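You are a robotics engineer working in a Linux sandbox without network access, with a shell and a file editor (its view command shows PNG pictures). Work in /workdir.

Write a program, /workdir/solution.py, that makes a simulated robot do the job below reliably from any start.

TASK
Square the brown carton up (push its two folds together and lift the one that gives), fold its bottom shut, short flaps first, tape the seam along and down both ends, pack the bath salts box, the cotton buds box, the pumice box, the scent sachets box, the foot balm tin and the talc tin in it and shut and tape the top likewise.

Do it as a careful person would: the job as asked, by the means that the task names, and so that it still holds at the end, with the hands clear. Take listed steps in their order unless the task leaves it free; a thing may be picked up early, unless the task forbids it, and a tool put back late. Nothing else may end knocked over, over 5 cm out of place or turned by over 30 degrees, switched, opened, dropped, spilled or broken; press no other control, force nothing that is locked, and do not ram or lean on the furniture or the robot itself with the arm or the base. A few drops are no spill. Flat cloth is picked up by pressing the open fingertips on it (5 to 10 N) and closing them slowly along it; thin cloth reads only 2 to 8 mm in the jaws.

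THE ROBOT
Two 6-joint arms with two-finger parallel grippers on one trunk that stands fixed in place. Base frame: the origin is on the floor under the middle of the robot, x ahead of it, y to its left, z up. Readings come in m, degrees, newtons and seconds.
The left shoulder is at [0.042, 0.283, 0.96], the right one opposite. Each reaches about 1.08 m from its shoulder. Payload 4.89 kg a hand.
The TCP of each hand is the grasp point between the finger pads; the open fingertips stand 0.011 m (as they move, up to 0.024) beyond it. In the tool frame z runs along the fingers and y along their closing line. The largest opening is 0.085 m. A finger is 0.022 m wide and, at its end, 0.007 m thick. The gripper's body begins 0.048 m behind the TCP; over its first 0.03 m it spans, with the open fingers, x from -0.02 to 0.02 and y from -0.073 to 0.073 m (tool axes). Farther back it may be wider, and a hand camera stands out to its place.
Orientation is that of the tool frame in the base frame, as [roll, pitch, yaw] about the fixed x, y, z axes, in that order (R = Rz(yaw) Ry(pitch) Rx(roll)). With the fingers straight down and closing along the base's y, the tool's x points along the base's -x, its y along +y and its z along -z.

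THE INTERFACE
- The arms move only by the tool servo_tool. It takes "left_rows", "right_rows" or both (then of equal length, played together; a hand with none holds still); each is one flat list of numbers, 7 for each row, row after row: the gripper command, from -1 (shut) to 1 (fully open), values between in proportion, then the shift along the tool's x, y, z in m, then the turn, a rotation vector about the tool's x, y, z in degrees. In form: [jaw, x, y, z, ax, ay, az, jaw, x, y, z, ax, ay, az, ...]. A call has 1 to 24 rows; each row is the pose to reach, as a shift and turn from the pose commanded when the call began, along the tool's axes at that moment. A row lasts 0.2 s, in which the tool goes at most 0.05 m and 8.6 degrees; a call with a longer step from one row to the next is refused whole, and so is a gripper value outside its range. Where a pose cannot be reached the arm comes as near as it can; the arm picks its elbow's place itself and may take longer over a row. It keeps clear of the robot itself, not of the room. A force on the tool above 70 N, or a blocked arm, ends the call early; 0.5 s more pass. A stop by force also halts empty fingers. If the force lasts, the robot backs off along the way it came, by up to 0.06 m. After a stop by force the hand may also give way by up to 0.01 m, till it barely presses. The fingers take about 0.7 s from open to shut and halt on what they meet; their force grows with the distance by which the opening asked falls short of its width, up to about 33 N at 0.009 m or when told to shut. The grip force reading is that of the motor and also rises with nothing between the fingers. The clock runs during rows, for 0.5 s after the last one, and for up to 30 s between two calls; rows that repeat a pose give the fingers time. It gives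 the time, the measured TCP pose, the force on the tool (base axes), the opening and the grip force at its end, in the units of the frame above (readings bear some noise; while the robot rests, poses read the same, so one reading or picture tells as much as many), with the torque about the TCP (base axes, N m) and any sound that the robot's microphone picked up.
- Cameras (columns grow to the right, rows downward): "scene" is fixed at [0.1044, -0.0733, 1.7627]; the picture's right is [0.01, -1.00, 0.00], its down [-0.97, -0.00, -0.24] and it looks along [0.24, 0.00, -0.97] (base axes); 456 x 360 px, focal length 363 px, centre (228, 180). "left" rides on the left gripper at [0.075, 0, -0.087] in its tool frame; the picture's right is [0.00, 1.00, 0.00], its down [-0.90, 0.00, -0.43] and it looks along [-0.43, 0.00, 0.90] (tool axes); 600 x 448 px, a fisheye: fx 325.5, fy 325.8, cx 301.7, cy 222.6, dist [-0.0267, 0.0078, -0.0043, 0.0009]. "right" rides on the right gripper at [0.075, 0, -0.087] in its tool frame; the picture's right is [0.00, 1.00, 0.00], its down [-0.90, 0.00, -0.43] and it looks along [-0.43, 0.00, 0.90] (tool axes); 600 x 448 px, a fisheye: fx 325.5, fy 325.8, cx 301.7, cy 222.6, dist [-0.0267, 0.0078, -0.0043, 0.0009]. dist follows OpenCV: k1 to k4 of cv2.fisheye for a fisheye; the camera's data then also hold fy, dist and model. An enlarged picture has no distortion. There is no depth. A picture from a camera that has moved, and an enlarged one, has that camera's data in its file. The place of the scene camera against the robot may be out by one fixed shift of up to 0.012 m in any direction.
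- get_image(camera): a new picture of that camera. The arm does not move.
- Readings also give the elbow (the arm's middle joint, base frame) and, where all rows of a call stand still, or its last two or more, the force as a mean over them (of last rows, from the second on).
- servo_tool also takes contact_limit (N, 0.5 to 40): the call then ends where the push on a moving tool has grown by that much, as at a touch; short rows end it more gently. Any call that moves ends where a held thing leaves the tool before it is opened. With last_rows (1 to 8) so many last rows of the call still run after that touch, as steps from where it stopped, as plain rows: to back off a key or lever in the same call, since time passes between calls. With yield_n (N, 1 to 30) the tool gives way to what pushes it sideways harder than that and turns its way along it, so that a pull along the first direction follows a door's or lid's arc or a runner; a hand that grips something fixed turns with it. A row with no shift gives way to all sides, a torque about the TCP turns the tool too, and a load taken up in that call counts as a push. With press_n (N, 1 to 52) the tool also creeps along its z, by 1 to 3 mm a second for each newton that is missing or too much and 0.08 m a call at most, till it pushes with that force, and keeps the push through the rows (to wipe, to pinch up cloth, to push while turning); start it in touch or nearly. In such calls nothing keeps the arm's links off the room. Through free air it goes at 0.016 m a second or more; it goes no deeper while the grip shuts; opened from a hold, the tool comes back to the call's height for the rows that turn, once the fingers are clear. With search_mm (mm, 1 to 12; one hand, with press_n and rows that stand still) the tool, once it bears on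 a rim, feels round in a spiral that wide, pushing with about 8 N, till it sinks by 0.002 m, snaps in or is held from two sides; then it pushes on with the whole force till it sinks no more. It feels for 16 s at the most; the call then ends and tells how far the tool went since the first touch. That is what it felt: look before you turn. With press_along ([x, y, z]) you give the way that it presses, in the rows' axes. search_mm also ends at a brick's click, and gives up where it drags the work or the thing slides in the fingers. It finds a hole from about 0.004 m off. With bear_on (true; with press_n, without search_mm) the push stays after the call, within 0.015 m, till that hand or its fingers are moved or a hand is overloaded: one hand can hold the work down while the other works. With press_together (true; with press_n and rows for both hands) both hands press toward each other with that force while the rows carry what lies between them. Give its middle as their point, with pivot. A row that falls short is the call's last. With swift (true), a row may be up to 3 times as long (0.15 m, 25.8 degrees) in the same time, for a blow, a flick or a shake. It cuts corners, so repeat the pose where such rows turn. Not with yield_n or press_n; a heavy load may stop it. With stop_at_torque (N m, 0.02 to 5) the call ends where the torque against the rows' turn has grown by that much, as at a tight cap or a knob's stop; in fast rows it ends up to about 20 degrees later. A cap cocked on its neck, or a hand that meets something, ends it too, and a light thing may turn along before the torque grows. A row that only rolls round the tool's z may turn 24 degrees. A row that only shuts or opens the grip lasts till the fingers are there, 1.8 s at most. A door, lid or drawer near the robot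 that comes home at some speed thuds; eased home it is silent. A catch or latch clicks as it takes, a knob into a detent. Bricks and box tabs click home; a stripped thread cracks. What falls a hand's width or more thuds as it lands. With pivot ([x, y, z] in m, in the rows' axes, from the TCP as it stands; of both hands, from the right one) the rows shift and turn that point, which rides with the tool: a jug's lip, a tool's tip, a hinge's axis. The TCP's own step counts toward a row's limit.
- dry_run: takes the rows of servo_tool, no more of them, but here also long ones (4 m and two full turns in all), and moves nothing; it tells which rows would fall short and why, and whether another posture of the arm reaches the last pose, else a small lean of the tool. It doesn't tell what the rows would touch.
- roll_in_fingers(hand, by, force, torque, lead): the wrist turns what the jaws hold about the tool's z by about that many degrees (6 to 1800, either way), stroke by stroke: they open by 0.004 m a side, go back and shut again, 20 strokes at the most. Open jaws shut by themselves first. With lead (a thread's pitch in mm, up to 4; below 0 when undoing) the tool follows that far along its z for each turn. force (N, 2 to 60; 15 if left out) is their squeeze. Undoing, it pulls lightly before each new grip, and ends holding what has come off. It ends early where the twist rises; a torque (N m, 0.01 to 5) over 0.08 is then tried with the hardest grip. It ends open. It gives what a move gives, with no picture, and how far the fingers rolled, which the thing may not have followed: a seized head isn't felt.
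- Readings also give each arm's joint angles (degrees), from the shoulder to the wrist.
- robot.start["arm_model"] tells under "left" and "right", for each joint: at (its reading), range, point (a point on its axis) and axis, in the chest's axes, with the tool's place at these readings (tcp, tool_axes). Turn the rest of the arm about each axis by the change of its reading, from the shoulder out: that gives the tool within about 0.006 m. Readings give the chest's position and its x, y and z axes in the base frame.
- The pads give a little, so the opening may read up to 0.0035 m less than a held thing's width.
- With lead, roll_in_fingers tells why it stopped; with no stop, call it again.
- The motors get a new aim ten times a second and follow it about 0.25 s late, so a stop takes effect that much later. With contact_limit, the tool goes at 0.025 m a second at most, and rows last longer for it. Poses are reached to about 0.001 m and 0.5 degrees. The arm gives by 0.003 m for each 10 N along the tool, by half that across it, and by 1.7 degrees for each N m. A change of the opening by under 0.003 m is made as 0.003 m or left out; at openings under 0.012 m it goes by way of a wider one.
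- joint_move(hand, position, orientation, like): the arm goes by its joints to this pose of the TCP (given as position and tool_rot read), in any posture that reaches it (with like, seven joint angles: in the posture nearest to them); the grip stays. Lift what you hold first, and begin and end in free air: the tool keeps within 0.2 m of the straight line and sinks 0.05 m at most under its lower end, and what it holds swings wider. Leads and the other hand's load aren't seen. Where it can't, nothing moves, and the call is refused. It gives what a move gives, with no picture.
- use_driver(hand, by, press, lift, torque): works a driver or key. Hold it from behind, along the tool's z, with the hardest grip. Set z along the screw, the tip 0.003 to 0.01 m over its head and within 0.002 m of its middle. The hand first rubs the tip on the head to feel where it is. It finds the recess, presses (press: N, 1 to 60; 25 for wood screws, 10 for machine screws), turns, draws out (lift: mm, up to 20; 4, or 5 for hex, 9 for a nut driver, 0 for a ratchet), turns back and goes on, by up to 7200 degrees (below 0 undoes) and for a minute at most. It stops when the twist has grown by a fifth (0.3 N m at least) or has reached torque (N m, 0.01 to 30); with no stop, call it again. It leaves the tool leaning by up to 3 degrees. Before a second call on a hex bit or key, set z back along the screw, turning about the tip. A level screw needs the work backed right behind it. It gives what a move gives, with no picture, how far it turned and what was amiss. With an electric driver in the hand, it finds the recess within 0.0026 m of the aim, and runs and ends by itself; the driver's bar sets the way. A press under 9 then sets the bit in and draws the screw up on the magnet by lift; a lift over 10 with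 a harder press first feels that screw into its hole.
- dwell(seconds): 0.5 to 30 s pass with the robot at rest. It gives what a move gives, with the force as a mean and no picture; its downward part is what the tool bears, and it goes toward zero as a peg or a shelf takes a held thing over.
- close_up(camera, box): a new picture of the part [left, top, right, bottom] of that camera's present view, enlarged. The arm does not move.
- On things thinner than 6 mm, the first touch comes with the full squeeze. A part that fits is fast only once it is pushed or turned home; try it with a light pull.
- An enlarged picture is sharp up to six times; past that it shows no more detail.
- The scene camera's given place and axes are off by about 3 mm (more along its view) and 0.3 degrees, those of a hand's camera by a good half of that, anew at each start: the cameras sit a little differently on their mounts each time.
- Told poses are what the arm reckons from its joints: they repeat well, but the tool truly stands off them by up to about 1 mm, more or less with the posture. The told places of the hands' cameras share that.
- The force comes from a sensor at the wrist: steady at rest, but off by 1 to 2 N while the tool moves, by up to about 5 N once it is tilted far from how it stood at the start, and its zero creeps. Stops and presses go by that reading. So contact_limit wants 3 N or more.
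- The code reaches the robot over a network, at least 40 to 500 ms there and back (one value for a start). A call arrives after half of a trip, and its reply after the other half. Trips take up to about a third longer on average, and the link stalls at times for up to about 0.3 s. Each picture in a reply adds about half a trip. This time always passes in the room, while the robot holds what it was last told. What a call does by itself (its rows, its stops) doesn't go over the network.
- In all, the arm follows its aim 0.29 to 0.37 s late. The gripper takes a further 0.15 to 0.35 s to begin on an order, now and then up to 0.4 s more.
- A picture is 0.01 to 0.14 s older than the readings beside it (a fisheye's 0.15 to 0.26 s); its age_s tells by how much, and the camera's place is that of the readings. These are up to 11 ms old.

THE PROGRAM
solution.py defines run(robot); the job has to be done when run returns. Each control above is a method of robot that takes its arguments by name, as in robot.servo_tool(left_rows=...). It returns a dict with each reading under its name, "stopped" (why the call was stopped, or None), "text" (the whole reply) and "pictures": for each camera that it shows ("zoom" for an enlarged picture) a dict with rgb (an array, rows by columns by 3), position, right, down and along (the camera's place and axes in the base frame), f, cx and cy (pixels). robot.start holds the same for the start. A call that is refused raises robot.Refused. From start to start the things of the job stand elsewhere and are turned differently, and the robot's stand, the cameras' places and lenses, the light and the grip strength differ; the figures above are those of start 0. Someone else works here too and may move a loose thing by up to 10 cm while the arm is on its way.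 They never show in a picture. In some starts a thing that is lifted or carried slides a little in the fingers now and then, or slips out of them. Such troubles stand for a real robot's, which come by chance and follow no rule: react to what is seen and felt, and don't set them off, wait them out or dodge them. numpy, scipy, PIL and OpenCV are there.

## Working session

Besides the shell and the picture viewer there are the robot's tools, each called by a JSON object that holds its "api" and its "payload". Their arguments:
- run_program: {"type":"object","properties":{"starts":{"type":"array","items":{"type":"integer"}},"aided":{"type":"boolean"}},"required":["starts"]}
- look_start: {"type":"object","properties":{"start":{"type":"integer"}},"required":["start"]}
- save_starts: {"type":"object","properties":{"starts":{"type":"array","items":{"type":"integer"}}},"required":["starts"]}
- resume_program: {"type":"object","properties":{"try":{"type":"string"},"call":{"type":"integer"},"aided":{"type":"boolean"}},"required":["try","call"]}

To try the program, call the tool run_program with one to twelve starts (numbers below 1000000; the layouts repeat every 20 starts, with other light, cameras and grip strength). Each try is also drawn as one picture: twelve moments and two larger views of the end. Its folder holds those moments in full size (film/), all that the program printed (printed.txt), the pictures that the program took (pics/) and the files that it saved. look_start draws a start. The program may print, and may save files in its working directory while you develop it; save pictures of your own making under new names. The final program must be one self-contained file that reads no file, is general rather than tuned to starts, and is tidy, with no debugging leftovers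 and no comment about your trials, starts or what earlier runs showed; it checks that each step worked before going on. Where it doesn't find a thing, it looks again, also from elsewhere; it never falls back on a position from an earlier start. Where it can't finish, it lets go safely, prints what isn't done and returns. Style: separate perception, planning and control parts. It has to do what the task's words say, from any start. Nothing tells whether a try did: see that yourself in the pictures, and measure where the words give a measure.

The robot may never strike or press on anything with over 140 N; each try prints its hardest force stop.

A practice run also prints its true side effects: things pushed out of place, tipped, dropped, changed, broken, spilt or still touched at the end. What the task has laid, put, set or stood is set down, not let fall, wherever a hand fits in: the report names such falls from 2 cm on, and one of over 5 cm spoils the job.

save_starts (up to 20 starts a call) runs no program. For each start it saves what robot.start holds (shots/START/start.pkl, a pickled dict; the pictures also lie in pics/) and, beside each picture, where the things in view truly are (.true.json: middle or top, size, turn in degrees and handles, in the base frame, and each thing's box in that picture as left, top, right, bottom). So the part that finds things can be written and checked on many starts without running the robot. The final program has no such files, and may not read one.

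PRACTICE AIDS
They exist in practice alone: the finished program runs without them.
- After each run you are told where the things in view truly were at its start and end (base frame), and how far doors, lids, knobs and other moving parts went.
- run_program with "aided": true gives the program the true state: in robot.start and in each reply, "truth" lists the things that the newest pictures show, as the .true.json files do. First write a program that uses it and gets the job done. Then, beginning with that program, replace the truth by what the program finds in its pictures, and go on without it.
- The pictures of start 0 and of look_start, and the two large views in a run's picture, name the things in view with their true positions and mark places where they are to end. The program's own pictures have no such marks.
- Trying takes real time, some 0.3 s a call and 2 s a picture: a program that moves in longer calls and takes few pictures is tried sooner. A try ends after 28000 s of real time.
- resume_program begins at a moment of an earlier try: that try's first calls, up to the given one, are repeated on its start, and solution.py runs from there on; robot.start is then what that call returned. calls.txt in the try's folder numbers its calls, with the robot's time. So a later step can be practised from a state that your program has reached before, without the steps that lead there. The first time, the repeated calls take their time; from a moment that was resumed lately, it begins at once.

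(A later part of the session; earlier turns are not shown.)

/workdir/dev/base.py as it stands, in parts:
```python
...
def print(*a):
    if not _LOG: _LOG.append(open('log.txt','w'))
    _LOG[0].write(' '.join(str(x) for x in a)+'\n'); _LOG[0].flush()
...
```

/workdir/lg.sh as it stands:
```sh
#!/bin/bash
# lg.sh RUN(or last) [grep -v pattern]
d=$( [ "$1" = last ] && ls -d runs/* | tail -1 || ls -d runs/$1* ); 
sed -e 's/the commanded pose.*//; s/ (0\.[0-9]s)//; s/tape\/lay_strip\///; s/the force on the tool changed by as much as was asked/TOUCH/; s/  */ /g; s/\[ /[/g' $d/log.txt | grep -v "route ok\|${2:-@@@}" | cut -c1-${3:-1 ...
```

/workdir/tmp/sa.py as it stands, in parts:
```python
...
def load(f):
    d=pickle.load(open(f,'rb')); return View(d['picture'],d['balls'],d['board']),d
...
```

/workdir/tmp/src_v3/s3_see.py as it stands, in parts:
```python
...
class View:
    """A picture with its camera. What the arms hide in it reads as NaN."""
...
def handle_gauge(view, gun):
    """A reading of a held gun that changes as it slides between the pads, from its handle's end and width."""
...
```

```bash
cd /workdir; cat src/s7_rig.py; sed -n 175,318p src/s5_moves.py
```

```text
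# ======================================================================================
# Control: the robot
# ======================================================================================

ROW_SHIFT, ROW_TURN, ROWS_A_CALL = 0.04, 8.0, 24
PARKED = np.array([-15.0, -12, 95, 83, 90, -15])       # joint angles: high up, beside the work


class Rig:
    """The robot's controls in terms of keys, with its latest readings."""

    def __init__(self, robot):
        self.robot, self.reading = robot, robot.start
        self.loads, self.on_edge = dict.fromkeys(HANDS), False
        self.aim = {hand: Key(self.tool(hand), self.opening(hand)) for hand in HANDS}

    def tool(self, hand):
        return pose(self.reading[hand + "_position"], Rotation.from_euler("xyz", self.reading[hand + "_tool_rot"], degrees=True).as_matrix())

    def joints(self, hand):
        return np.delete(self.reading[hand + "_joint angles"], 2)

    def force(self, hand):
        return np.array(self.reading[hand + "_ft_force"])

    def opening(self, hand):
        return min(self.reading[hand + "_opening"], MOST_OPEN)

    def holds(self, hand):
        return self.reading[hand + "_grasp_force"] > 6 and self.opening(hand) > 0.012

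    def arm(self, hand):
        return Arm(hand, self.joints(hand)[None], self.opening(hand))

    def settle(self, *hands):
        """Take the poses as read for the commanded ones."""
        for hand in hands:
            self.aim[hand] = Key(self.tool(hand), self.aim[hand].opening)

    def send(self, rows, **limits):
        """One call. Gives why it ended early, if so."""
        numbers = {hand + "_rows": [float(value) for row in rows for value in (
            2 * row[hand].opening / MOST_OPEN - 1, *np.concatenate(difference(self.aim[hand].tool, row[hand].tool)))] for hand in rows[0]}
        self.reading = self.robot.servo_tool(**numbers, **limits)
        self.aim.update(rows[-1])
        stop = self.reading["stopped"] or ("out of reach" if "hand out of reach" in self.reading["text"] else None)
        if stop:
            self.settle(*HANDS)
        return stop

    def paced(self, rows, step, rest):
        """Fill in rows so that none is longer than step, and add some at rest."""
        state = {hand: self.aim[hand] for hand in HANDS if any(hand in row for row in rows)}
        filled = []
        for row in rows:
            row = {**state, **row}
            count = max(max(np.divide(apart(state[hand].tool, row[hand].tool), (step, ROW_TURN))) for hand in row)
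            filled += [{hand: Key(blend(state[hand].tool, row[hand].tool, share), row[hand].opening) for hand in row}
                       for share in np.linspace(0, 1, int(count) + 2)[1:]]
            state = row
        return filled + [state] * rest

    def play(self, rows, step=ROW_SHIFT, rest=0, touch=None):
        """Go through rows. With touch, end where the hands meet that force, and tell if they did."""
        limits = {"contact_limit": touch} if touch else {}
        waiting = self.paced(rows, step, rest)
        while waiting:
            sent, waiting = waiting[:ROWS_A_CALL], waiting[ROWS_A_CALL:]
            stop = self.send(sent, **limits)
            if not stop:
                continue
            lost = re.search(r"row (\d+) \((\w+) hand\): the held thing left", stop)
            if lost and self.loads[lost[2]] is None:        # a hand that only pressed on something left it
                waiting = self.paced(sent[int(lost[1]) - 1:] + waiting, step, 0)
            elif touch and "changed" in stop:
                return True
            else:
                raise (OutOfReach if stop == "out of reach" else Setback)(stop)
        return False

    def grip(self, hand, opening):
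        self.play([{hand: moved(self.aim[hand], opening=opening)}], rest=3)

    def bear(self, hand, force):
        """Press down with a hand and leave it pressing; force is as the wrist reads it."""
        along = (self.aim[hand].tool[:3, :3].T @ -Z).tolist()
        self.send([{hand: self.aim[hand]}] * 12, press_n=float(force), press_along=along, bear_on=True)
        self.settle(hand)

    def back_off(self, hand, shift):
        """Take a hand out of touch; empty fingers open a little as they go."""
        self.settle(hand)
        opening = min(self.aim[hand].opening + 0.005 * (self.loads[hand] is None), MOST_OPEN)
        self.play([{hand: moved(self.aim[hand], opening=opening)}] * 2 + [{hand: moved(self.aim[hand], shift, opening)}], step=0.02, rest=2)
        self.settle(hand)

    def travel(self, goals, boxes, openings=None):
        """Go through free air to joint angles; a hand that holds something keeps its grip."""
        openings = {hand: key.opening if self.loads[hand] is not None else (openings or {}).get(hand, key.opening)
                    for hand, key in self.aim.items()}
        widths = {hand: max(openings[hand], self.opening(hand)) for hand in HANDS}
        for _ in range(5):
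            start = np.array([self.joints(hand) for hand in HANDS])
            goal = np.array([goals.get(hand, self.joints(hand)) for hand in HANDS])
            path = Router(start, goal, widths, self.loads, self.on_edge, boxes).route()
            if self.follow(path, {hand: openings[hand] for hand in goals}):
                return self.settle(*goals)
        raise Setback("the arms do not follow their route")

    def follow(self, path, openings):
        """Run along a path of postures; tell whether the joints kept to it."""
        tools = {hand: forward(hand, path[:, HANDS.index(hand)])[0] for hand in openings}
        marks = [0]
        for index in range(1, len(path)):
            beyond = min(index + 1, len(path) - 1)
            lengths = [np.divide(apart(way[marks[-1]], way[beyond]), (ROW_SHIFT, ROW_TURN)).max() for way in tools.values()]
            if index == beyond or max(lengths + [span(path[marks[-1]], path[beyond]).max() / 0.08]) > 1:
                marks.append(index)
        for first in range(1, len(marks), ROWS_A_CALL - 4):
            part = marks[first:first + ROWS_A_CALL - 4]
            rows = [{hand: Key(tools[hand][index], openings[hand]) for hand in tools} for index in part]
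            try:
                self.play(rows, step=1.2 * ROW_SHIFT, rest=2 * (part[-1] == marks[-1]))
            except OutOfReach:
                return False
            if span(path[part[-1]], [self.joints(hand) for hand in HANDS]).max() > 0.06:
                return False
        return True

    def view(self, camera, board):
        picture = self.robot.get_image(camera=camera)["pictures"][camera]
        return View(picture, np.concatenate([self.arm(hand).balls[0] for hand in HANDS]), board)

    def gauge_gun(self, in_hand):
        """The reading of where the gun sits in the left hand."""
        return handle_gauge(self.view("left", None), self.tool("left") @ in_hand)


class Roller:
    """Guides the roller of the held gun by feel. Places are given as along, height and slope in a stroke's frame."""

    def __init__(self, rig, frame, in_hand):
        self.rig, self.frame, self.in_hand = rig, frame, in_hand
        self.offset = 0 * Z     # how far the faces lie from where they were thought to be
        self.free = None        # what the wrist reads just off the face

    def go(self, places, push=0 * Z, rest=0, touch=15):
        rows = within(self.frame @ pose(self.offset), [rolling(self.in_hand, *place, push) for place in places])
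        if self.rig.play(rows, 0.01, rest, touch):
            raise Setback("the roller catches")
        if self.rig.opening("left") > HANDLE_WIDTH + 0.003:
            raise Setback("the gun turns in the fingers")

    def land(self, place, push):
        """Come up to a face, not quite in touch."""
        self.offset = self.offset - 0.006 * unit(push)
        self.go([place], rest=3)
        self.free, self.offset = self.rig.force("left"), self.offset + 0.003 * unit(push)

    def press(self, places, push):
        """Roll along a face, setting the push right at each place."""
        way, force = unit(push), np.linalg.norm(push)
        for place in places:
            for _ in range(8):
                self.go([place], push, rest=3)
                missing = force - (self.free - self.rig.force("left")) @ self.frame[:3, :3] @ way
                pried = self.rig.opening("left") > HANDLE_WIDTH + 0.0007
                if -2 < missing < 1.2 + pried:
                    break
                self.offset = self.offset + way * np.clip(missing * way @ gun_give(place[2]) @ way, -0.003, 0.003)
            else:
                raise Setback("the roller does not meet the carton")


        [{**keep(0.06, 0.007, 16), **pinch(0, 0, 0.04)}, keep(0.028, 0.007, 16), keep(0.026, -0.006, 16), keep(0.012, -0.004), keep(-0.007)],
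        [pinch(0)],
        [pinch(angle) for angle in range(5, 71, 5)],
        [keep(0.1)] + cross + [push(0, 0.015)],
        [push(0, 0.007)] + [push(angle) for angle in range(0, 71, 5)],
        [pinch(70, 0, 0.013)] * 3 + [pinch(70, 0.07, 0.013)],
        [push(angle) for angle in (75, 80, 85, 88, 90)],
        [push(90, 0, 0.08)]], {pincher: bend, keeper: 1}, (pincher, keeper))


LONG_FLAPS_OPTIONS = [long_flaps_option(*style) for style in product(HANDS, *[(1, -1)] * 4)]


# ---- The tape. Strokes run from the right hand's end to the left hand's; these poses are given in
# the mouth frame turned round, so that x runs with the stroke.

STROKE = turned(Z, 180)
STROKE_BEND, GUN_TIP = -1, 60
WALL_AT, TOP_AT = HALF_LENGTH + CARD + ROLLER_RADIUS, CARD + ROLLER_RADIUS    # the roller's middle in touch
LEG, WALL_TOP, TOP_START, HAND_OVER, TOP_END = 0.056, -0.014, -0.099, -0.055, 0.107
START_SLOPE, TOP_SLOPE, LATE_SLOPE, END_SLOPE = 48, 63, 75, 159
GIVE_ALONG, GIVE_ACROSS = 0.0003, 0.002    # m/N at the roller, along and across its line to the grip
GUN_BALLS = np.array([(x, GUN_GRIP[1], 0, 0.017) for x in np.linspace(-0.14, -0.04, 5)]
                     + [(*(GUN_ROLL + 0.028 * (X * cos(a) + Y * sin(a))), 0.032) for a in range(0, 360, 60)]
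                     + [(0.1, -0.03, 0, 0.03), (0.128, -0.04, 0, 0.029)])

# The roller's way: along, height, slope. Round a corner it goes clear, as it would catch in the creases.
FIRST_WALL = stages((0, -WALL_AT, -LEG, START_SLOPE), (2, -WALL_AT, -0.005, START_SLOPE))
FIRST_CORNER = stages((0, -WALL_AT - 0.004, -0.003, START_SLOPE), (2, -WALL_AT - 0.003, 0.012, 54), (2, 0.005 - WALL_AT, 0.021, 60),
                      (2, TOP_START, TOP_AT + 0.007, TOP_SLOPE))
EARLY_SEAM = stages((0, TOP_START, TOP_AT, TOP_SLOPE), (2, HAND_OVER, TOP_AT, TOP_SLOPE))
LATE_SEAM = stages((0, HAND_OVER, TOP_AT, TOP_SLOPE), (6, 0.092, TOP_AT, 74), (1, TOP_END, TOP_AT, LATE_SLOPE))
SECOND_CORNER = stages((0, 0.109, TOP_AT + 0.004, 78), (4, 0.121, TOP_AT + 0.002, 105), (4, WALL_AT + 0.006, 0.005, 130),
                       (4, WALL_AT + 0.006, WALL_TOP, END_SLOPE))
SECOND_WALL = stages((0, WALL_AT, WALL_TOP, END_SLOPE), (2, WALL_AT, -LEG, END_SLOPE))
TEARING = stages((0, WALL_AT + 0.005, -LEG, END_SLOPE), (4, WALL_AT + 0.03, -LEG, 135), (5, WALL_AT + 0.08, 0.03, 125))


def gun_in_hand(lean):
    """The gun's frame in the axes of a hand that took its handle, leaning toward the handle's end."""
    back, side = leaning(-X, lean)
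    return np.linalg.inv(fingertips(GUN_GRIP - finger_length(0) * back, back, side, 0).tool)


def gun_options(in_hand):
    """In the gun's frame: ready, at the handle, tipped, lifted.

    The pads cannot hold the gun level by its handle, so it is tipped on its rim before it leaves the board.
    """
    def row(opening, height=0.0, share=0.0, yaw=0, back=0.0):
        frame = placed(*(GUN_GRIP - share * back * X), share * yaw) @ turned(X, -share * GUN_TIP) @ pose(-GUN_GRIP)
        height += max(0.0, -GUN_HALF[2] - apply(frame, [GUN_RIM])[0, 2])
        return {"left": Key(pose(height * Z) @ frame @ np.linalg.inv(in_hand), opening)}

    return [Option([[row(0.055, 0.07)], [row(0.055)], [row(0.0, 0.0, share, *way) for share in np.linspace(0, 1, 16)],
                    [row(0.0, 0.07, 1, *way)]], {"left": 1}, None, carried(in_hand, GUN_BALLS))
            for way in ((0, 0), (25, 0), (25, 0.06), (50, 0), (50, 0.06), (25, 0.11), (50, 0.09), (70, 0.06))]


def gun_axes(slope):
    """slope is the angle by which the gun points below the direction of the stroke."""
    return np.column_stack([X * cos(slope) - Z * sin(slope), -X * sin(slope) - Z * cos(slope), Y])


def rolling(in_hand, along, height, slope, push=0 * Z):
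    """The left hand with the gun's roller at a place on the seam's plane, pushing with a force."""
    gun = pose(X * along + Z * height, gun_axes(slope)) @ pose(-GUN_ROLLER)
    return {"left": Key(pose(gun_give(slope) @ push) @ gun @ np.linalg.inv(in_hand), 0.0)}


def gun_give(slope):
    """How far the hand must go past the touch for each newton of push."""
    lever = gun_axes(slope) @ unit(GUN_ROLLER - GUN_GRIP)
    return GIVE_ACROSS * np.eye(3) + (GIVE_ALONG - GIVE_ACROSS) * np.outer(lever, lever)


def holding(along, across, heading, lean, camera, opening):
    """The right hand with its fingertips on the shut flaps."""
    back, side = leaning(X * cos(heading) + Y * sin(heading), lean)
    return fingertips(np.array([along, across, CARD + 0.011 * sin(lean)]), back, camera * side, opening)


def taping_parts(in_hand):
    """Options for the gun's whole way, for the hand that holds both flaps down at first, and for
    the hand that holds the carton from beside the tape once that keeps them shut.
    """
    def gun(*places):
        return [rolling(in_hand, *place) for place in places]

    def helped(keys, rows):
        clear = [key for key in keys if box_gap(carried(key.tool, hand_balls(key.opening)[:-12]), [shut]) > 0.008]
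        return [Option([[{**rows[0], "right": moved(key, 0.07 * Z)}], [{"right": key}]] + [[row] for row in rows[1:]],
                       {"left": STROKE_BEND, "right": bend}, key, load) for key in clear for bend in (1, -1)]

    load, shut = carried(in_hand, GUN_BALLS), Box(pose(-0.1 * Z), np.array([HALF_LENGTH + CARD, HALF_WIDTH + CARD, 0.1 + CARD]))
    before = gun((-WALL_AT - 0.03, -LEG, START_SLOPE), FIRST_CORNER[0], FIRST_CORNER[-1], EARLY_SEAM[-1])
    after = before[-1:] + gun(LATE_SEAM[3], *SECOND_CORNER[::4], TEARING[0], TEARING[-1])
    holders = [holding(along, 0, heading, lean, camera, 0.08)
               for along, heading, lean, camera in product((0.05, 0.085), (0, -25, -45, -135), (0, 20, 35), (1, -1))]
    braces = [holding(along, -0.06, heading, lean, camera, 0.013)
              for along, heading, lean, camera in product((-0.04, 0.03), (-60, -90, -120), (35, 50, 65), (1, -1))]
    return ([Option([[row] for row in before + after], {"left": STROKE_BEND}, None, load)],
            helped(holders, before), helped(braces, after))


# ---- The goods

HOVER = 0.01        # from this height a thing is set down by touch


def good_balls(name):
    length, width, height = GOODS[name].size
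    return np.array([(x * (length - height) / 2, y * (width - height) / 2, height / 2, 0.7 * height) for x in (1, -1) for y in (1, -1)])


def good_grip(name, lean, camera):
    """A hand round a good's width, in the good's frame."""
    _, width, height = GOODS[name].size
    back, side = leaning(X, lean)
    return fingertips((height - 0.022 + 0.007 * abs(sin(lean))) * Z, back, camera * side, width)


def pick_option(hand, grip, yaw, spare):
    """In the good's frame, with the fingers wider than it by spare: ready, round it, lifted."""
    key = Key(turned(Z, yaw) @ grip.tool, grip.opening + spare)
    return Option([[{hand: moved(key, height * Z)}] for height in (0.07, 0, 0.07)], {hand: 1}, grip)


def place_options(name, hand, level):
    """In the carton's frame, onto something at a level: ready, low, over its place, leave. The way in keeps off the end wall."""
    walls = [Box(pose(side * (half + 0.05) * axis + FLAP / 2 * Z), (0.15, 0.15, HALF_HEIGHT + FLAP / 2) - 0.1 * axis)
             for side in (1, -1) for half, axis in ((HALF_LENGTH - 0.002, X), (HALF_WIDTH, Y))]
    place, low, top = GOODS[name].place, level + HOVER, HALF_HEIGHT + FLAP + 0.03
    entry = place - 0.015 * round(place / 0.07)
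    options = []
    for lean, camera in product(range(-36, 37, 12), (1, -1)):
        grip = good_grip(name, lean, camera)
        keys = [moved(grip, (x, 0, z)) for x, z in ((entry, top), (entry, low), (place, low), (place, top))]
        way = np.linspace(keys[3].tool, moved(keys[2], -HOVER * Z).tool, 6)
        if box_gap(carried(way, hand_balls(0.055)), walls).min() > 0.004:
            options.append(Option([[{hand: key}] for key in keys], {hand: 1}, grip))
    return options
```

```bash
cd /workdir; cat dev/wrap.py; cat tmp/gg.py; cat tmp/gg2.py; cat tmp/vw.py; cat tmp/ed.py
```

```text
# ---- development wrapper
import pickle, base64, sys, time, traceback, json
np.set_printoptions(precision=1, suppress=True, linewidth=200)
_log = open("log.txt", "w")
_job = None
def log(*a):
    _log.write("%d %.0f " % (Spy.calls, Spy.time) + " ".join(str(x) for x in a) + "\n"); _log.flush()
def mm(v): return np.round(np.asarray(v) * 1e3, 1)
class Spy:
    calls, time, truth, last = 0, 0, {}, None
    def __init__(s, robot): s.robot, s.start, s.Refused = robot, robot.start, robot.Refused
    def __getattr__(s, name):
        def call(**kw):
            r = getattr(s.robot, name)(**kw); Spy.calls += 1; Spy.time = r.get("time_s", Spy.time); Spy.last = r
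            for t in r.get("truth") or []: Spy.truth[t["name"]] = dict(t, call=Spy.calls)
            for l in r["text"].split("\n"):
                if not l.startswith(("left_", "right_", "time_s", "chest", "left joints", "right joints", "stops so far", "taken", "hardest press", "heard: rip")) or "snap" in l: log("  MSG", l[:230])
            return r
        return call
def caller():
    return "/".join(f.name for f in traceback.extract_stack()[:-2] if f.name not in ("_run_module_as_main", "_run_code", "run", "attempt", "<lambda>", "<module>", "_attempt", "_w", "<genexpr>"))[-45:]
_play = Rig.play
def play(self, rows, step=ROW_SHIFT, rest=0, touch=None):
    try: return _play(self, rows, step, rest, touch)
    finally:
        c = caller()
        if "follow" not in c:
            log(c, *["%s z%.0f e%.1f F%s T%s o%.1f g%.0f" % (h[0], self.tool(h)[2, 3] * 1e3, apart(self.tool(h), self.aim[h].tool)[0] * 1e3, self.force(h), np.round(np.array(self.reading[h + "_wrist_torque"]) * 10, 1), self.opening(h) * 1e3, self.reading[h + "_grasp_force"]) for h in HANDS if any(h in r for r in rows)])
Rig.play = play
_follow = Rig.follow
def follow(self, path, openings):
    ok = _follow(self, path, openings)
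    cross = [h for i, h in enumerate(HANDS) if path[:, i, 4].min() * path[:, i, 4].max() < 0]
    if not ok: log("  joints", np.array([self.joints(h) for h in HANDS]).ravel())
    if cross or not ok: log("  route", "ok" if ok else "OFF", "crossing", cross, np.array([self.joints(h) for h in HANDS]).ravel() - path[-1].ravel())
    return ok
Rig.follow = follow
_view = Rig.view
def view(self, camera, board):
    v = _view(self, camera, board); sc = _job.scene
    pickle.dump(dict(picture=Spy.last["pictures"][camera], balls=np.concatenate([self.arm(h).balls[0] for h in HANDS]), board=board, truth=Spy.last.get("truth"), who=caller(),
                     carton=tuple(sc.carton) if sc.carton else None, frames=dict(sc.frames), packed=list(_job.packed)), open("v%04d.pkl" % Spy.calls, "wb"))
    return v
Rig.view = view
def true_carton():
    T = {k: v for k, v in Spy.truth.items() if v["call"] >= Spy.calls - 1}; g = lambda n: np.array(T["brown carton" + n]["centre"]) if "brown carton" + n in T else None
    s = ""
    for a, b in ((" left wall", " right wall"), ("", " back wall")):
        if g(a) is not None and g(b) is not None: d = g(a) - g(b); s += " c%s dir %.1f" % (mm((g(a) + g(b)) / 2), np.degrees(np.arctan2(d[1], d[0])))
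    return s + " " + " ".join("%s=%.0f" % ("".join({"back": "k", "bottom": "B"}.get(w, w[0]) for w in k.split()[2:]), v["now"]) for k, v in sorted(T.items()) if "now" in v and k.startswith("brown"))
def described(name, frame):
    t = Spy.truth.get("red tape gun" if name == GUN else name)
    s = "%s %s %.1f" % (name, mm(frame[:2, 3]), yaw_of(frame))
    return s + (" err %s %.1f" % (mm(frame[:2, 3] - t["centre"][:2]), (yaw_of(frame) - t["yaw"] + 90) % 180 - 90) if t else "")
def spy_on(name, say):
    inner = globals()[name]
    def _w(*a, **k):
        t0 = time.process_time(); r = inner(*a, **k); s = say(r, *a)
        if s: log(name, s, "(%.1fs)" % (time.process_time() - t0))
        return r
    globals()[name] = _w
spy_on("find_carton", lambda r, v, c, *a: "sup %.2f merit %.2f %s yaw %.1f skew %.1f roll %d %s %s moved %s | %s" % (r.support, r.merit, mm(r.thing[:2]), r.thing.yaw, r.thing.skew, c.roll, np.int32(c.top), np.int32(c.bottom), mm(np.subtract(r.thing[:2], c[:2])), true_carton()))
spy_on("search", lambda r, v, b, n: "sup %.2f %s" % (r.support, described(n, r.thing)))
spy_on("plan_carry", lambda r, *a: "None" if not r[1] else "%.0f %s %.0f roll %d %s" % (r[0] * 1e3, mm(r[1][:2]), r[1].yaw, r[1].roll, np.int32(list(r[2].values())).tolist()))
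spy_on("plan_packing", lambda r, n, *a: "take_good" in caller() and "%s %s room %.0f lean %.0f" % (n, list(r[0].bends), r[2] * 1e3, np.degrees(np.arcsin(-r[0].style.tool[0, 2]))))
def _gg(r, view, gun):
    t = Spy.truth.get("red tape gun"); s = ""
    if t:
        c, h = apply(np.linalg.inv(gun), [t["centre"], t["handles"][0]]); s = "true du %.1f dw %.1f" % (c[0] * 1e3, 1e3 * (c[2] + (c[2] - h[2]) * 1.5))
    return "%s %s" % (mm(r - (_job.gun_gauge if _job.held else r)), s)
spy_on("handle_gauge", _gg)
spy_on("tape_seen", lambda r, *a: str(np.round(r, 2).tolist()))
_near = Scene.near
def near(self, name, views):
    r = _near(self, name, views)
    if "review" not in caller(): log("near sup %.2f" % r.support, described(name, r.thing))
    return r
Scene.near = near
_review = Scene.review
def review(self, views):
    old = dict(self.frames); _review(self, views)
    for n, f in self.frames.items():
        if f is not old[n]: log("REVIEW moved by", mm(f[:2, 3] - old[n][:2, 3]), described(n, f))
Scene.review = review
_clear = Job.get_clear
def get_clear(self):
    log("SETBACK", traceback.format_exc().splitlines()[-1], [f.name for f in traceback.extract_tb(sys.exc_info()[2])][1:])
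    if HALT: raise SystemExit
    _clear(self)
Job.get_clear = get_clear
_attempt = Job.attempt
def attempt(self, step, n=[-1]):
    n[0] += 1; sc = self.scene
    _, FIRST, STATE = min(STATES, key=lambda s: abs(s[0] - self.rig.robot.start["time_s"]))
    if n[0] < FIRST: return None
    if n[0] == FIRST and STATE:
        sc.board, sc.frames, c, _, g, self.packed, Spy.calls = pickle.loads(base64.b64decode(STATE))
        sc.camera_error = g[1] * np.ones(3) * (np.ndim(g[1]) > 0)
        sc.carton = Carton(*c) if c else None; sc.places = dict(sc.frames)
        self.gun_grip = g[0]
        if sc.carton: sc.locate_carton()
    if self.gun_grip is not None: pickle.dump((sc.board, sc.frames, tuple(sc.carton) if sc.carton else None, None, (self.gun_grip, sc.camera_error), self.packed, Spy.calls), open("state%d.pkl" % n[0], "wb"))
    log("=== STEP", n[0])
    if n[0] > LAST: raise SystemExit
    return _attempt(self, step)
Job.attempt = attempt
def run(robot):
    global _job
    _job = Job(Spy(robot))
    try: _job.run()
    except SystemExit: log("halted")
    except Exception: log(traceback.format_exc()); raise
import sys,pickle,numpy as np,cv2,glob
exec(open('src/s1_geom.py').read()+open('src/s2_things.py').read()+open('src/s3_see.py').read()+open('src/s4_arm.py').read()+open('src/s5_moves.py').read())
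np.set_printoptions(precision=1,suppress=True)
D=[]
for f in sorted(glob.glob('runs/03[5-9]*/v*.pkl')+glob.glob('runs/04*/v*.pkl')):
    d=pickle.load(open(f,'rb')); p=d['picture']
    if p.get('model')!='fisheye' or not d['truth']: continue
    t=[x for x in d['truth'] if x['name']=='red tape gun']
    if not t: continue
    t=t[0]
    if np.linalg.norm(np.array(t['handles'][0])-p['position'])>0.1: continue
    R=np.column_stack([p[a] for a in ('right','down','along')]); Rc=np.column_stack([[0,1,0],[-0.9,0,-0.43],[-0.43,0,0.9]])
    Rt=Rotation.from_matrix(R@np.linalg.inv(Rc)).as_matrix(); tool=pose(np.array(p['position'])-Rt@[0.075,0,-0.087],Rt)
    gun=tool@gun_in_hand(0); c,h=apply(np.linalg.inv(gun),[t['centre'],t['handles'][0]])
    print(f,d['who'],c*1e3,h*1e3); D.append((f,p,gun,c,h))
pickle.dump(D,open('tmp/gg.pkl','wb'))
import sys,pickle,numpy as np,cv2,glob
exec(open('src/s1_geom.py').read()+open('src/s2_things.py').read()+open('src/s3_see.py').read())
np.set_printoptions(precision=1,suppress=True)
def gauge(view, gun):
    def border(start, across, along, first, last, weights):
        steps = np.arange(first, last, 0.00005)
        colours = view.colours(apply(gun, start + steps[:, None] * across + np.linspace(-1, 1, 15)[:, None, None] * along))
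        change = np.median(np.nan_to_num(np.linalg.norm((colours[:, :-16] - colours[:, 16:]) @ weights, axis=-1)), 0) ** 4
        return change @ steps[8:-8] / change.sum() if weights.shape[1]==1 else steps[8+np.argmax(change)]
    eye = apply(np.linalg.inv(gun), [view.origin])[0]
    top = GUN_GRIP + 0.013 * Z
    rises = [np.log(sum(border(top + x * X, side, 0.008 * X, 0.006, 0.016, np.array([[1],[-1],[0]])) for side in (Y, -Y))) * (eye[2] - 0.008) for x in (-0.03, -0.085)]
    end = border(top, X, 0.005 * Y, 0.004, 0.042, np.eye(3))
    return np.array([end, *rises])
A=[];B=[];ims=[]
for f,p,gun,c,h in pickle.load(open('tmp/gg.pkl','rb'))[1:]:
    v=View(p,np.zeros((0,4))); g=gauge(v,gun); k=(c[2]-h[2])/0.0935
    t=np.array([c[0],c[2]+k*-0.072,c[2]+k*-0.127, c[2]+k*0.141])
    im=np.ascontiguousarray(p['rgb']).copy(); q=v.project(apply(gun,[GUN_GRIP+0.013*Z+g[0]*X]))[0]; cv2.circle(im,tuple(np.int32(q)),1,(0,255,0),-1); ims.append(cv2.resize(im[270:410,250:350],None,fx=1.7,fy=1.7))
    if 'take' in pickle.load(open(f,'rb'))['who']: g0,t0=g,t; continue
    if 'confirm' in pickle.load(open(f,'rb'))['who']: continue
    e,n,fr=g-g0; sl=(n-fr)/0.045; A.append((g-g0)*1e3); B.append((t-t0)*1e3)
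    print(f[5:],'true',(t-t0)*1e3,'raw',(g-g0)*1e3,'end %.1f'%(g[0]*1e3))
A=np.array(A);B=np.array(B)
for j in (0,3):
    w=np.linalg.lstsq(A,B[:,j],rcond=None)[0]; print(np.round(w,2).tolist(),A@w-B[:,j])
while len(ims)%9: ims.append(0*ims[0])
cv2.imwrite('tmp/m.png',np.vstack([np.hstack(ims[i:i+9]) for i in range(0,len(ims),9)])[...,::-1])
exec(open('tmp/pt.py').read())
import sys,glob; sys.path.insert(0,'.')
from tools_montage import montage
def load(f):
    d=pickle.load(open(f,'rb')); d['view']=View(d['picture'],d['balls'],d['board']); d['T']={t['name']:t for t in d['truth'] or []}; d['file']=f; return d
def plain(d): return d['picture']['rgb'][:,:,::-1].copy()
if __name__=='__main__':
    ims=[]
    for f in sys.argv[3:]:
        d=load(f); im=(plain(d)*np.where(np.isnan(d['view'].rgb),0.6,1)+np.isnan(d['view'].rgb)*[40,0,0]).astype(np.uint8)
        if d['carton']: draw(d['view'],Carton(*d['carton']).faces(),im)
        for n,fr in d['frames'].items(): draw(d['view'],apply(fr,RIGID[n].faces),im)
        cv2.putText(im,f[-8:-4]+' '+d['who'][-30:],(5,15),0,0.5,(0,255,255),1); ims.append(cv2.resize(im,(600,448)))
    montage(ims,int(sys.argv[1]),float(sys.argv[2]),'tmp/m.png')
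def sub(p,a,b,n=1):
    s=open(p).read(); assert s.count(a)>=1,(p,a); open(p,'w').write(s.replace(a,b) if n==0 else s.replace(a,b,n))
def cut(p,a,b,new):
    s=open(p).read(); i=s.index(a); j=s.index(b,i); open(p,'w').write(s[:i]+new+s[j:])
S1,S2,S3,S4,S5,S6,S7,S8=['/workdir/src/'+f for f in 's1_geom.py s2_things.py s3_see.py s4_arm.py s5_moves.py s6_plan.py s7_rig.py s8_job.py'.split()]
```

```bash
cd /workdir; python3 tmp/gg.py > tmp/gg.txt; python3 tmp/gg2.py | grep "043\|^\[" | cut -c1-150
```

```text
043_start0/v0126.pkl true [ 2.2 -2.1 -4.2  6.1] raw [ 1.4 -1.7 -5.9] end 25.8
043_start0/v0160.pkl true [ 1.6 -0.8  0.3 -4.8] raw [ 0.5 -0.1  1.5] end 25.1
043_start0/v0195.pkl true [ 1.3 -0.3  1.  -5.2] raw [0.  0.1 2.2] end 24.5
043_start0/v0227.pkl true [ 1.3 -0.   0.1 -0.7] raw [ 0.   0.  -0.4] end 24.5
043_start2/v0101.pkl true [  2.8   2.6   8.7 -21. ] raw [ 0.7  4.2 10.9] end 23.2
043_start2/v0134.pkl true [  1.9   2.    7.2 -18.2] raw [0.1 3.4 8.1] end 22.5
043_start2/v0169.pkl true [  6.3   2.4   6.3 -12.8] raw [6.1 3.7 8.1] end 29.3
043_start2/v0195.pkl true [  5.6   2.    5.3 -10.6] raw [6.1 3.4 5.7] end 29.3
043_start2/v0230.pkl true [ 0.4 -0.2  1.  -4.9] raw [-0.1  1.   1.7] end 22.6
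043_start2/v0261.pkl true [-0.2 -1.3 -1.7 -0.1] raw [12.2 -0.5 -1.5] end 35.0
043_start2/v0501.pkl true [ 0.3 -0.3  1.6 -7.9] raw [-0.   2.9  2.7] end 22.1
043_start2/v0540.pkl true [  0.8   0.7   3.8 -11.6] raw [12.6  1.8  4.2] end 34.8
043_start2/v0575.pkl true [ 0.8 -0.3  1.3 -6.9] raw [-0.2  1.4  2.7] end 22.6
043_start2/v0610.pkl true [ 0.2 -0.1  1.4 -5.7] raw [-0.4  1.1  2.7] end 22.7
043_start5/v0116.pkl true [ 0.2 -0.8 -0.8 -0.7] raw [-0.2  0.4 -2.5] end 24.5
043_start5/v0147.pkl true [-0.7 -0.7 -1.   0.4] raw [-1.2  0.4  0.1] end 23.4
043_start5/v0180.pkl true [-0.2 -4.4 -3.7 -7.3] raw [-5.4 -2.7 -3.2] end 18.4
043_start5/v0214.pkl true [-0.8 -0.8 -1.2  0.6] raw [-0.8  0.6 -1.3] end 24.5
043_start7/v0141.pkl true [ 1.5 -2.1 -5.6 11.3] raw [ 0.7 -3.3 -4.5] end 22.6
043_start7/v0230.pkl true [ 0.2  0.1  0.2 -0.5] raw [-0.6 -0.4 -0.6] end 21.3
[0.18, 0.27, 0.06] [-0.2 -0.1 -2.3  0.8  0.6  1.1 -0.1 -0.9  0.6 -2.8  0.5 -1.5 -0.2 -2.7
[0.09, 0.41, -1.69] [ 2.6  2.2 -0.7  7.5  8.7  8.5  7.8  1.6  6.  -0.2  3.6  1.1  1.7 11.2
```

```bash
cd /workdir; cat > tmp/g3.py <<'E'
import sys,pickle,numpy as np,cv2
fs=sys.argv[1:]
ims=[]
for f in fs:
    d=pickle.load(open('runs/'+f+'.pkl','rb')); im=np.ascontiguousarray(d['picture']['rgb'][:,:,::-1])
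    cv2.putText(im,f,(5,15),0,0.5,(0,255,255),1); ims.append(im)
while len(ims)%3: ims.append(0*ims[0])
cv2.imwrite('tmp/m2.png',np.vstack([np.hstack(ims[i:i+3]) for i in range(0,len(ims),3)]))
E
python3 tmp/g3.py 043_start5/v0246 043_start5/v0272 043_start5/v0344 043_start0/v0327 043_start0/v0358 043_start2/v1301
```

```text
Traceback (most recent call last):
  File "/workdir/tmp/g3.py", line 5, in <module>
    d=pickle.load(open('runs/'+f+'.pkl','rb')); im=np.ascontiguousarray(d['picture']['rgb'][:,:,::-1])
                  ~~~~^^^^^^^^^^^^^^^^^^^^^^^
FileNotFoundError: [Errno 2] No such file or directory: 'runs/043_start5/v0246.pkl'
```

View /workdir/tmp/m2.png

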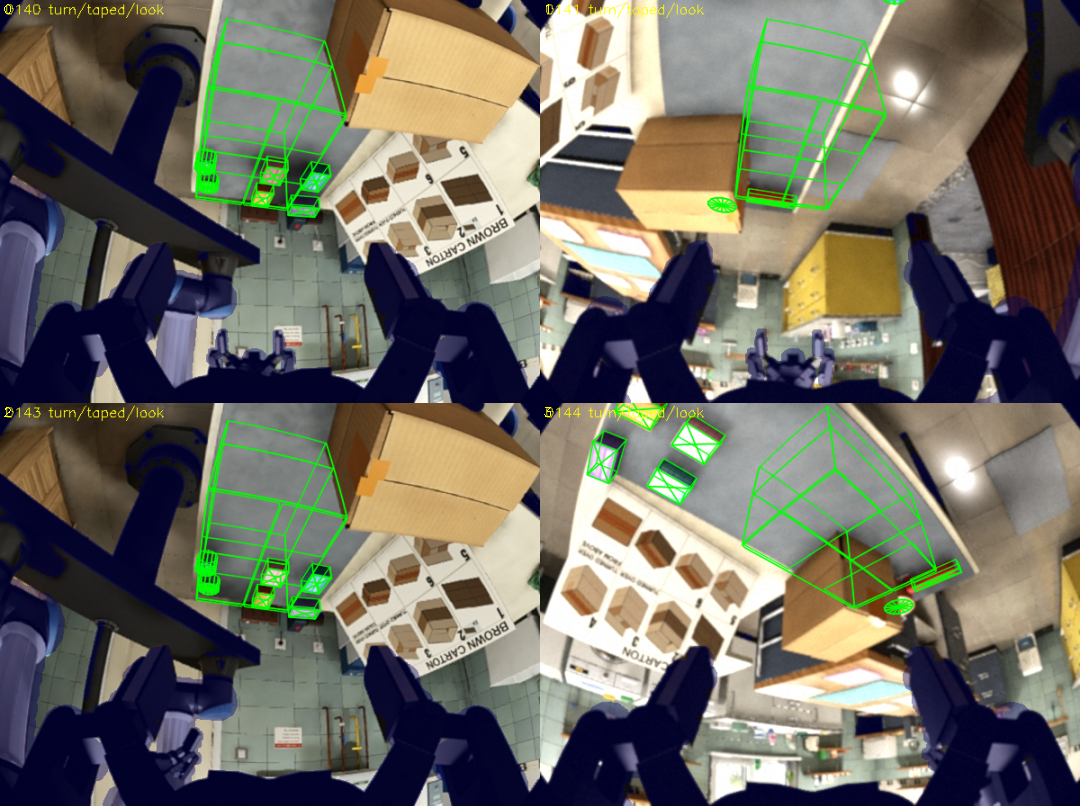

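```bash
cd /workdir; cat > tmp/g4.py <<'E'
import sys,pickle,numpy as np,cv2,glob
exec(open('src/s1_geom.py').read()+open('src/s2_things.py').read()+open('src/s3_see.py').read()+open('src/s4_arm.py').read()+open('src/s5_moves.py').read())
np.set_printoptions(precision=2,suppress=True)
for f,p,gun,c,h in pickle.load(open('tmp/gg.pkl','rb')):
    if '043_start5' not in f and '043_start0' not in f: continue
    d=pickle.load(open(f,'rb'))
    print(f[5:],d['who'][-25:],handle_gauge(View(p,np.zeros((0,4))),gun)*1e3,handle_gauge(View(p,d['balls']),gun)*1e3, np.array(p['position'])*1e3, p.get('age_s'))
E
python3 tmp/g4.py; grep -n -B3 -A1 "handle_gauge" runs/043_start5/log.txt | cut -c1-200 | head -24; ls runs/043_start5/pics | head -5; sed -n 114,118p runs/043_start5/calls.txt | cut -c1-200
```

```text
043_start0/v0116.pkl tape/take_gun/gauge_gun [ 246.66    0.   -283.87] [ 249.49    0.   -287.41] [285.1 408.1 863.4] 0.219
043_start0/v0122.pkl strip/confirm_carton/view [ 248.78    0.   -285.03] [ 273.29    0.   -315.67] [ 181.7 -167.  1037.6] 0.198
043_start0/v0126.pkl rip/gun_as_held/gauge_gun [ 249.04    0.   -285.44] [ 273.15    0.   -315.59] [ 181.3 -167.3 1037.6] 0.206
043_start0/v0149.pkl tape/take_gun/gauge_gun [ 246.93    0.   -284.06] [ 246.91    0.   -284.04] [287.5 405.6 863.7] 0.218
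043_start0/v0156.pkl strip/confirm_carton/view [ 247.11    0.   -284.19] [ 268.54    0.   -310.98] [ 178.7 -159.  1038.4] 0.223
043_start0/v0160.pkl rip/gun_as_held/gauge_gun [ 247.47    0.   -284.19] [ 246.12    0.   -282.5 ] [ 178.3 -159.2 1038.4] 0.228
043_start0/v0184.pkl tape/take_gun/gauge_gun [ 246.68    0.   -283.85] [ 246.66    0.   -283.82] [289.6 404.2 863.5] 0.221
043_start0/v0191.pkl strip/confirm_carton/view [ 246.67    0.   -283.83] [ 265.77    0.   -307.71] [ 178.4 -158.8 1038.4] 0.219
043_start0/v0195.pkl rip/gun_as_held/gauge_gun [ 246.63    0.   -283.78] [ 265.43    0.   -307.29] [ 178.  -159.  1038.4] 0.226
043_start0/v0227.pkl rip/gun_as_held/gauge_gun [ 246.65    0.   -283.82] [ 256.58    0.   -296.23] [ 375.2  161.3 1177.8] 0.208
043_start5/v0106.pkl tape/take_gun/gauge_gun [ 245.19    0.   -281.83] [ 253.99    0.   -292.83] [340.3 501.8 863.7] 0.218
043_start5/v0112.pkl strip/confirm_carton/view [ 244.77    0.   -281.46] [ 272.28    0.   -315.85] [ 199.5 -103.8 1037.5] 0.2
043_start5/v0116.pkl rip/gun_as_held/gauge_gun [ 244.74    0.   -281.43] [ 273.19    0.   -316.98] [ 199. -104. 1038.] 0.187
043_start5/v0147.pkl rip/gun_as_held/gauge_gun [ 243.88    0.   -281.45] [ 254.42    0.   -294.62] [ 387.9  218.3 1186.8] 0.208
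043_start5/v0169.pkl tape/take_gun/gauge_gun [ 244.68    0.   -282.  ] [ 252.78    0.   -292.12] [341.  499.9 863.2] 0.199
043_start5/v0176.pkl strip/confirm_carton/view [ 242.59    0.   -284.79] [ 238.54    0.   -279.73] [ 202.1 -107.3 1035.7] 0.198
043_start5/v0180.pkl rip/gun_as_held/gauge_gun [ 242.38    0.   -284.53] [ 243.45    0.   -285.86] [ 201.6 -107.5 1035.7] 0.211
043_start5/v0203.pkl tape/take_gun/gauge_gun [ 245.48    0.   -281.55] [ 254.11    0.   -292.34] [344.3 499.2 863. ] 0.186
043_start5/v0210.pkl strip/confirm_carton/view [ 244.38    0.   -280.98] [ 269.28    0.   -312.1 ] [ 206.7 -108.8 1037. ] 0.209
043_start5/v0214.pkl rip/gun_as_held/gauge_gun [ 244.38    0.   -280.98] [ 244.64    0.   -281.3 ] [ 206.2 -109.  1037.1] 0.209
75-103 241 tape/take_gun l z807 e0.3 F[-0.5 -0.2  0.1] T[ 0.4 -0.6 -0.1] o55.2 g0
76-104 243 tape/take_gun l z777 e0.5 F[-0.8  0.3 -0.1] T[-0.3 -1.2  0. ] o55.2 g0
77-105 246 tape/take_gun/grip l z777 e0.5 F[-1.   1.   0.1] T[-2.  -1.9  1. ] o22.1 g38
78:106 246 handle_gauge [0. 0. 0.] true du -0.1 dw 0.9 (0.0s)
79-107 250 tape/take_gun l z831 e0.7 F[-1.2  1.7 -4.9] T[-1.5  1.4  0.8] o22.1 g38
--
81-110 265   route ok crossing ['left'] [-0.2  0.1  0.   0.3  0.  -0.  -0.   0.  -0.   0.1  0.  -0. ]
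82-113 265 find_carton sup 0.83 merit 2.66 [450.8 149.1] yaw -120.5 skew 0.0 roll -180 [0 0] [85 44] moved [-3.8 -5. ] |  c[454.5 150.5 874. ] dir 59.7 c[454. 151. 874.] dir 149.4 kBf=39 kw=90 fBf=42 
83-114 269 tape/lay_strip/hold_down r z946 e5.6 F[ 0.  -0.3 12.1] T[-1.   0.6 -0.4] o82.8 g6
84:116 272 handle_gauge [ 3.   0.  -3.3] true du 0.4 dw 0.3 (0.0s)
85-117 275 tape/lay_strip/land/go l z986 e0.6 F[-3.9 -2.3 -6.5] T[-3.2 -4.1  4.4] o22.1 g38
--
109-144 340 tape/lay_strip/press/go l z1104 e1.6 F[-3.2 -1.1 -1.9] T[ 2.5 -7.7  4.6] o22.1 g38
110-145 342 tape/lay_strip/press/go l z1104 e2.4 F[-4.  -1.5  0.1] T[ 2.8 -8.   4.5] o22.1 g38
111-146 344 tape/lay_strip/go l z1114 e0.7 F[-3.7 -2.2 -7.1] T[-2.5 -5.5  4.3] o22.1 g38
112:147 344 handle_gauge [-16.6   0.   20.4] true du 0.1 dw 1.2 (0.0s)
113-147 344 SETBACK <run_path>.Setback: the gun has slid too far in the fingers ['tape', 'lay_strip', 'gun_as_held']
--
128-166 389 tape/take_gun l z807 e0.9 F[-0.5 -0.2  0.4] T[ 0.5 -0.9  0. ] o55.2 g0
129-167 391 tape/take_gun l z777 e1.0 F[-0.4  0.4  0.2] T[-0.3 -0.3  0. ] o55.2 g0
130-168 394 tape/take_gun/grip l z778 e1.0 F[-0.7  0.2  0.4] T[ 0.9 -1.5  0. ] o22.1 g38
131:169 394 handle_gauge [0. 0. 0.] true du -0.6 dw -1.5 (0.0s)
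132-170 398 tape/take_gun l z831 e0.8 F[-1.2  2.2 -4.3] T[-1.5  0.7  1.1] o22.1 g38
--
000_left.json
000_left.png
000_right.json
000_right.png
000_scene.json
114 269.1 s servo_tool
115 272.3 s servo_tool
116 272.4 s get_image
117 274.9 s servo_tool
118 276.7 s servo_tool
```

```bash
cd /workdir; ./lg.sh 043_start4 "@@@" 200 | sed -n '/STEP 5/,$p' | head -70
```

```text
82 200 === STEP 5
86 210 near sup 0.89 tape gun [555.9 521.5] -2.3 err [-1.1 -0.5] -0.3
86 210 search sup 0.89 tape gun [555.9 521.5] -2.3 err [-1.1 -0.5] -0.3
88 214 near sup 0.83 tape gun [552.7 520.2] -2.5 err [-4.3 -1.8] -0.5
89 216 tape/take_gun l z807 e0.3 F[0.3 0. 0.3] T[0.2 0.6 0. ] o55.3 g0
90 218 tape/take_gun l z777 e0.3 F[-0.5 -0.8 0.3] T[1.1 -0.6 0. ] o55.3 g0
91 220 tape/take_gun/grip l z777 e0.3 F[-0.7 -0.9 0.8] T[2.6 -0.5 0.3] o22.0 g38
92 220 handle_gauge [0. 0. 0.] true du 4.1 dw -0.5
93 224 tape/take_gun l z830 e0.3 F[1.9 -0.4 -1.1] T[4.1 4.8 -2.9] o22.0 g38
94 226 tape/take_gun l z900 e0.7 F[1.6 0.1 -1.9] T[3.1 4.6 -2.7] o22.0 g38
95 229 MSG stopped in row 9 (left hand): the held thing left the tool; 
95 229 SETBACK <run_path>.Setback: stopped in row 9 (left hand): the held thing left the tool; 
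96 232 get_clear/get_clear/back_off l z1113 e0.7 F[2.8 0.3 2.1] T[3.5 2.4 -4.5] o0.0 g31
97 234 empty_hands/let_go/grip l z1113 e0.0 F[2.8 0.4 2.3] T[3.7 2.4 -4.6] o85.0 g0
101 242 near sup 0.00 tape gun [552.7 520.2] -2.5 err [-203.3 209.2] 12.5
101 242 search sup 0.35 tape gun [758.7 304.3] 113.2 err [2.7 -6.7] -51.8
105 250 near sup 0.14 tape gun [751.4 297.6] 103.9 err [-4.6 -13.4] -61.1
105 250 search sup 0.27 tape gun [783.5 297. ] 137.4 err [27.5 -14. ] -27.6
111 267 near sup 0.21 tape gun [790.6 295.1] 141.0 err [34.6 -15.9] -24.0
111 267 search sup 0.21 tape gun [747.8 272.5] 61.6 err [-8.2 -38.5] 76.6
111 267 SETBACK <run_path>.Setback: the tape gun is not to be seen ['empty_hands', 'locate']
114 271 find_carton sup 0.85 merit 3.33 [500.4 111. ] yaw -129.1 skew 0.0 roll -180 [0 0] [85 44] moved [3. 0.3] | c[500.5 110.5 874. ] dir 50.4 c[500.5 110.5 874. ] dir 139.2 kBf=43 ktf=2 kw=92 fBf=4
114 271 search sup 0.44 tape gun [693.1 399.8] 104.9 err [-62.9 88.8] -60.1
121 292 near sup 0.18 tape gun [785.6 304.1] 144.3 err [29.6 -6.9] -20.7
121 292 search sup 0.14 tape gun [778.8 358.6] -147.7 err [22.8 47.6] 47.3
126 302 near sup 0.13 tape gun [773.5 346.9] -141.3 err [17.5 35.9] 53.7
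126 302 search sup 0.23 tape gun [775.3 306.8] 160.4 err [19.3 -4.2] -4.6
130 308 near sup 0.11 tape gun [763.3 311.2] 164.0 err [7.3 0.2] -1.0
130 308 search sup 0.28 tape gun [719.6 290.8] 3.3 err [-36.4 -20.2] 18.3
130 308 SETBACK <run_path>.Setback: the tape gun is not to be seen ['tape', 'locate']
131 311 get_clear/get_clear/back_off l z1145 e1.0 F[2.2 -0.8 1.7] T[2.5 3. -2.3] o85.0 g0
131 311 === STEP 6
```

View /workdir/runs/043_start4/film.png

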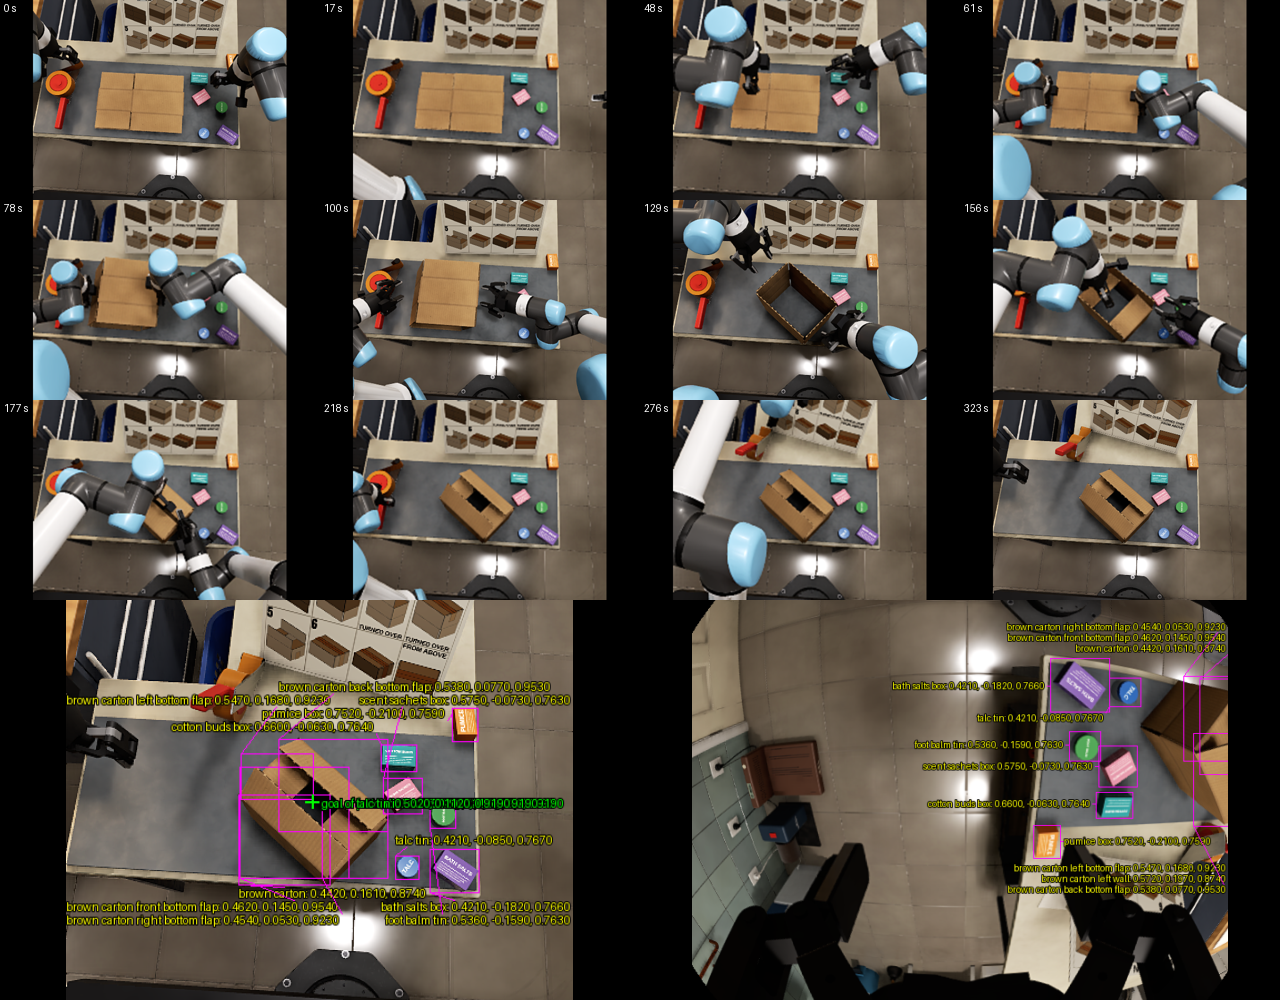

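```bash
cd /workdir; python3 tmp/g3.py 043_start2/v0091 043_start2/v0101 043_start2/v0261 043_start7/v0131 043_start7/v0141 043_start5/v0180; grep -h "held thing left" runs/0[34]*/log.txt | grep -c SETBACK; grep "SETBACK.*held thing left" runs/0[234]*/log.txt | cut -c1-260; grep -h -m1 "take_gun/grip" runs/043*/log.txt | cut -c1-120
```

```text
2
runs/043_start2/log.txt:344 789 SETBACK <run_path>.Setback: stopped in row 7 (left hand): the held thing left the tool; the commanded pose is now the measured one ['pack_one', 'approach', 'travel', 'follow', 'follow', 'play', 'play']
runs/043_start4/log.txt:95 229 SETBACK <run_path>.Setback: stopped in row 9 (left hand): the held thing left the tool; the commanded pose is now the measured one ['tape', 'lay_strip', 'approach', 'travel', 'follow', 'follow', 'play', 'play']
115 327 tape/take_gun/grip l z777 e0.7 F[0.4 0.1 0.4] T[ 0.4 -0.7  0.6] o22.0 g33
90 210 tape/take_gun/grip l z776 e1.0 F[-0.6  0.2 -0.4] T[ 0.2 -1.2  0.3] o22.1 g29
91 220 tape/take_gun/grip l z777 e0.3 F[-0.7 -0.9  0.8] T[ 2.6 -0.5  0.3] o22.0 g38
105 246 tape/take_gun/grip l z777 e0.5 F[-1.   1.   0.1] T[-2.  -1.9  1. ] o22.1 g38
130 341 tape/take_gun/grip l z777 e0.5 F[-1.1  0.1  1.2] T[1.6 0.1 0. ] o22.0 g31
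```

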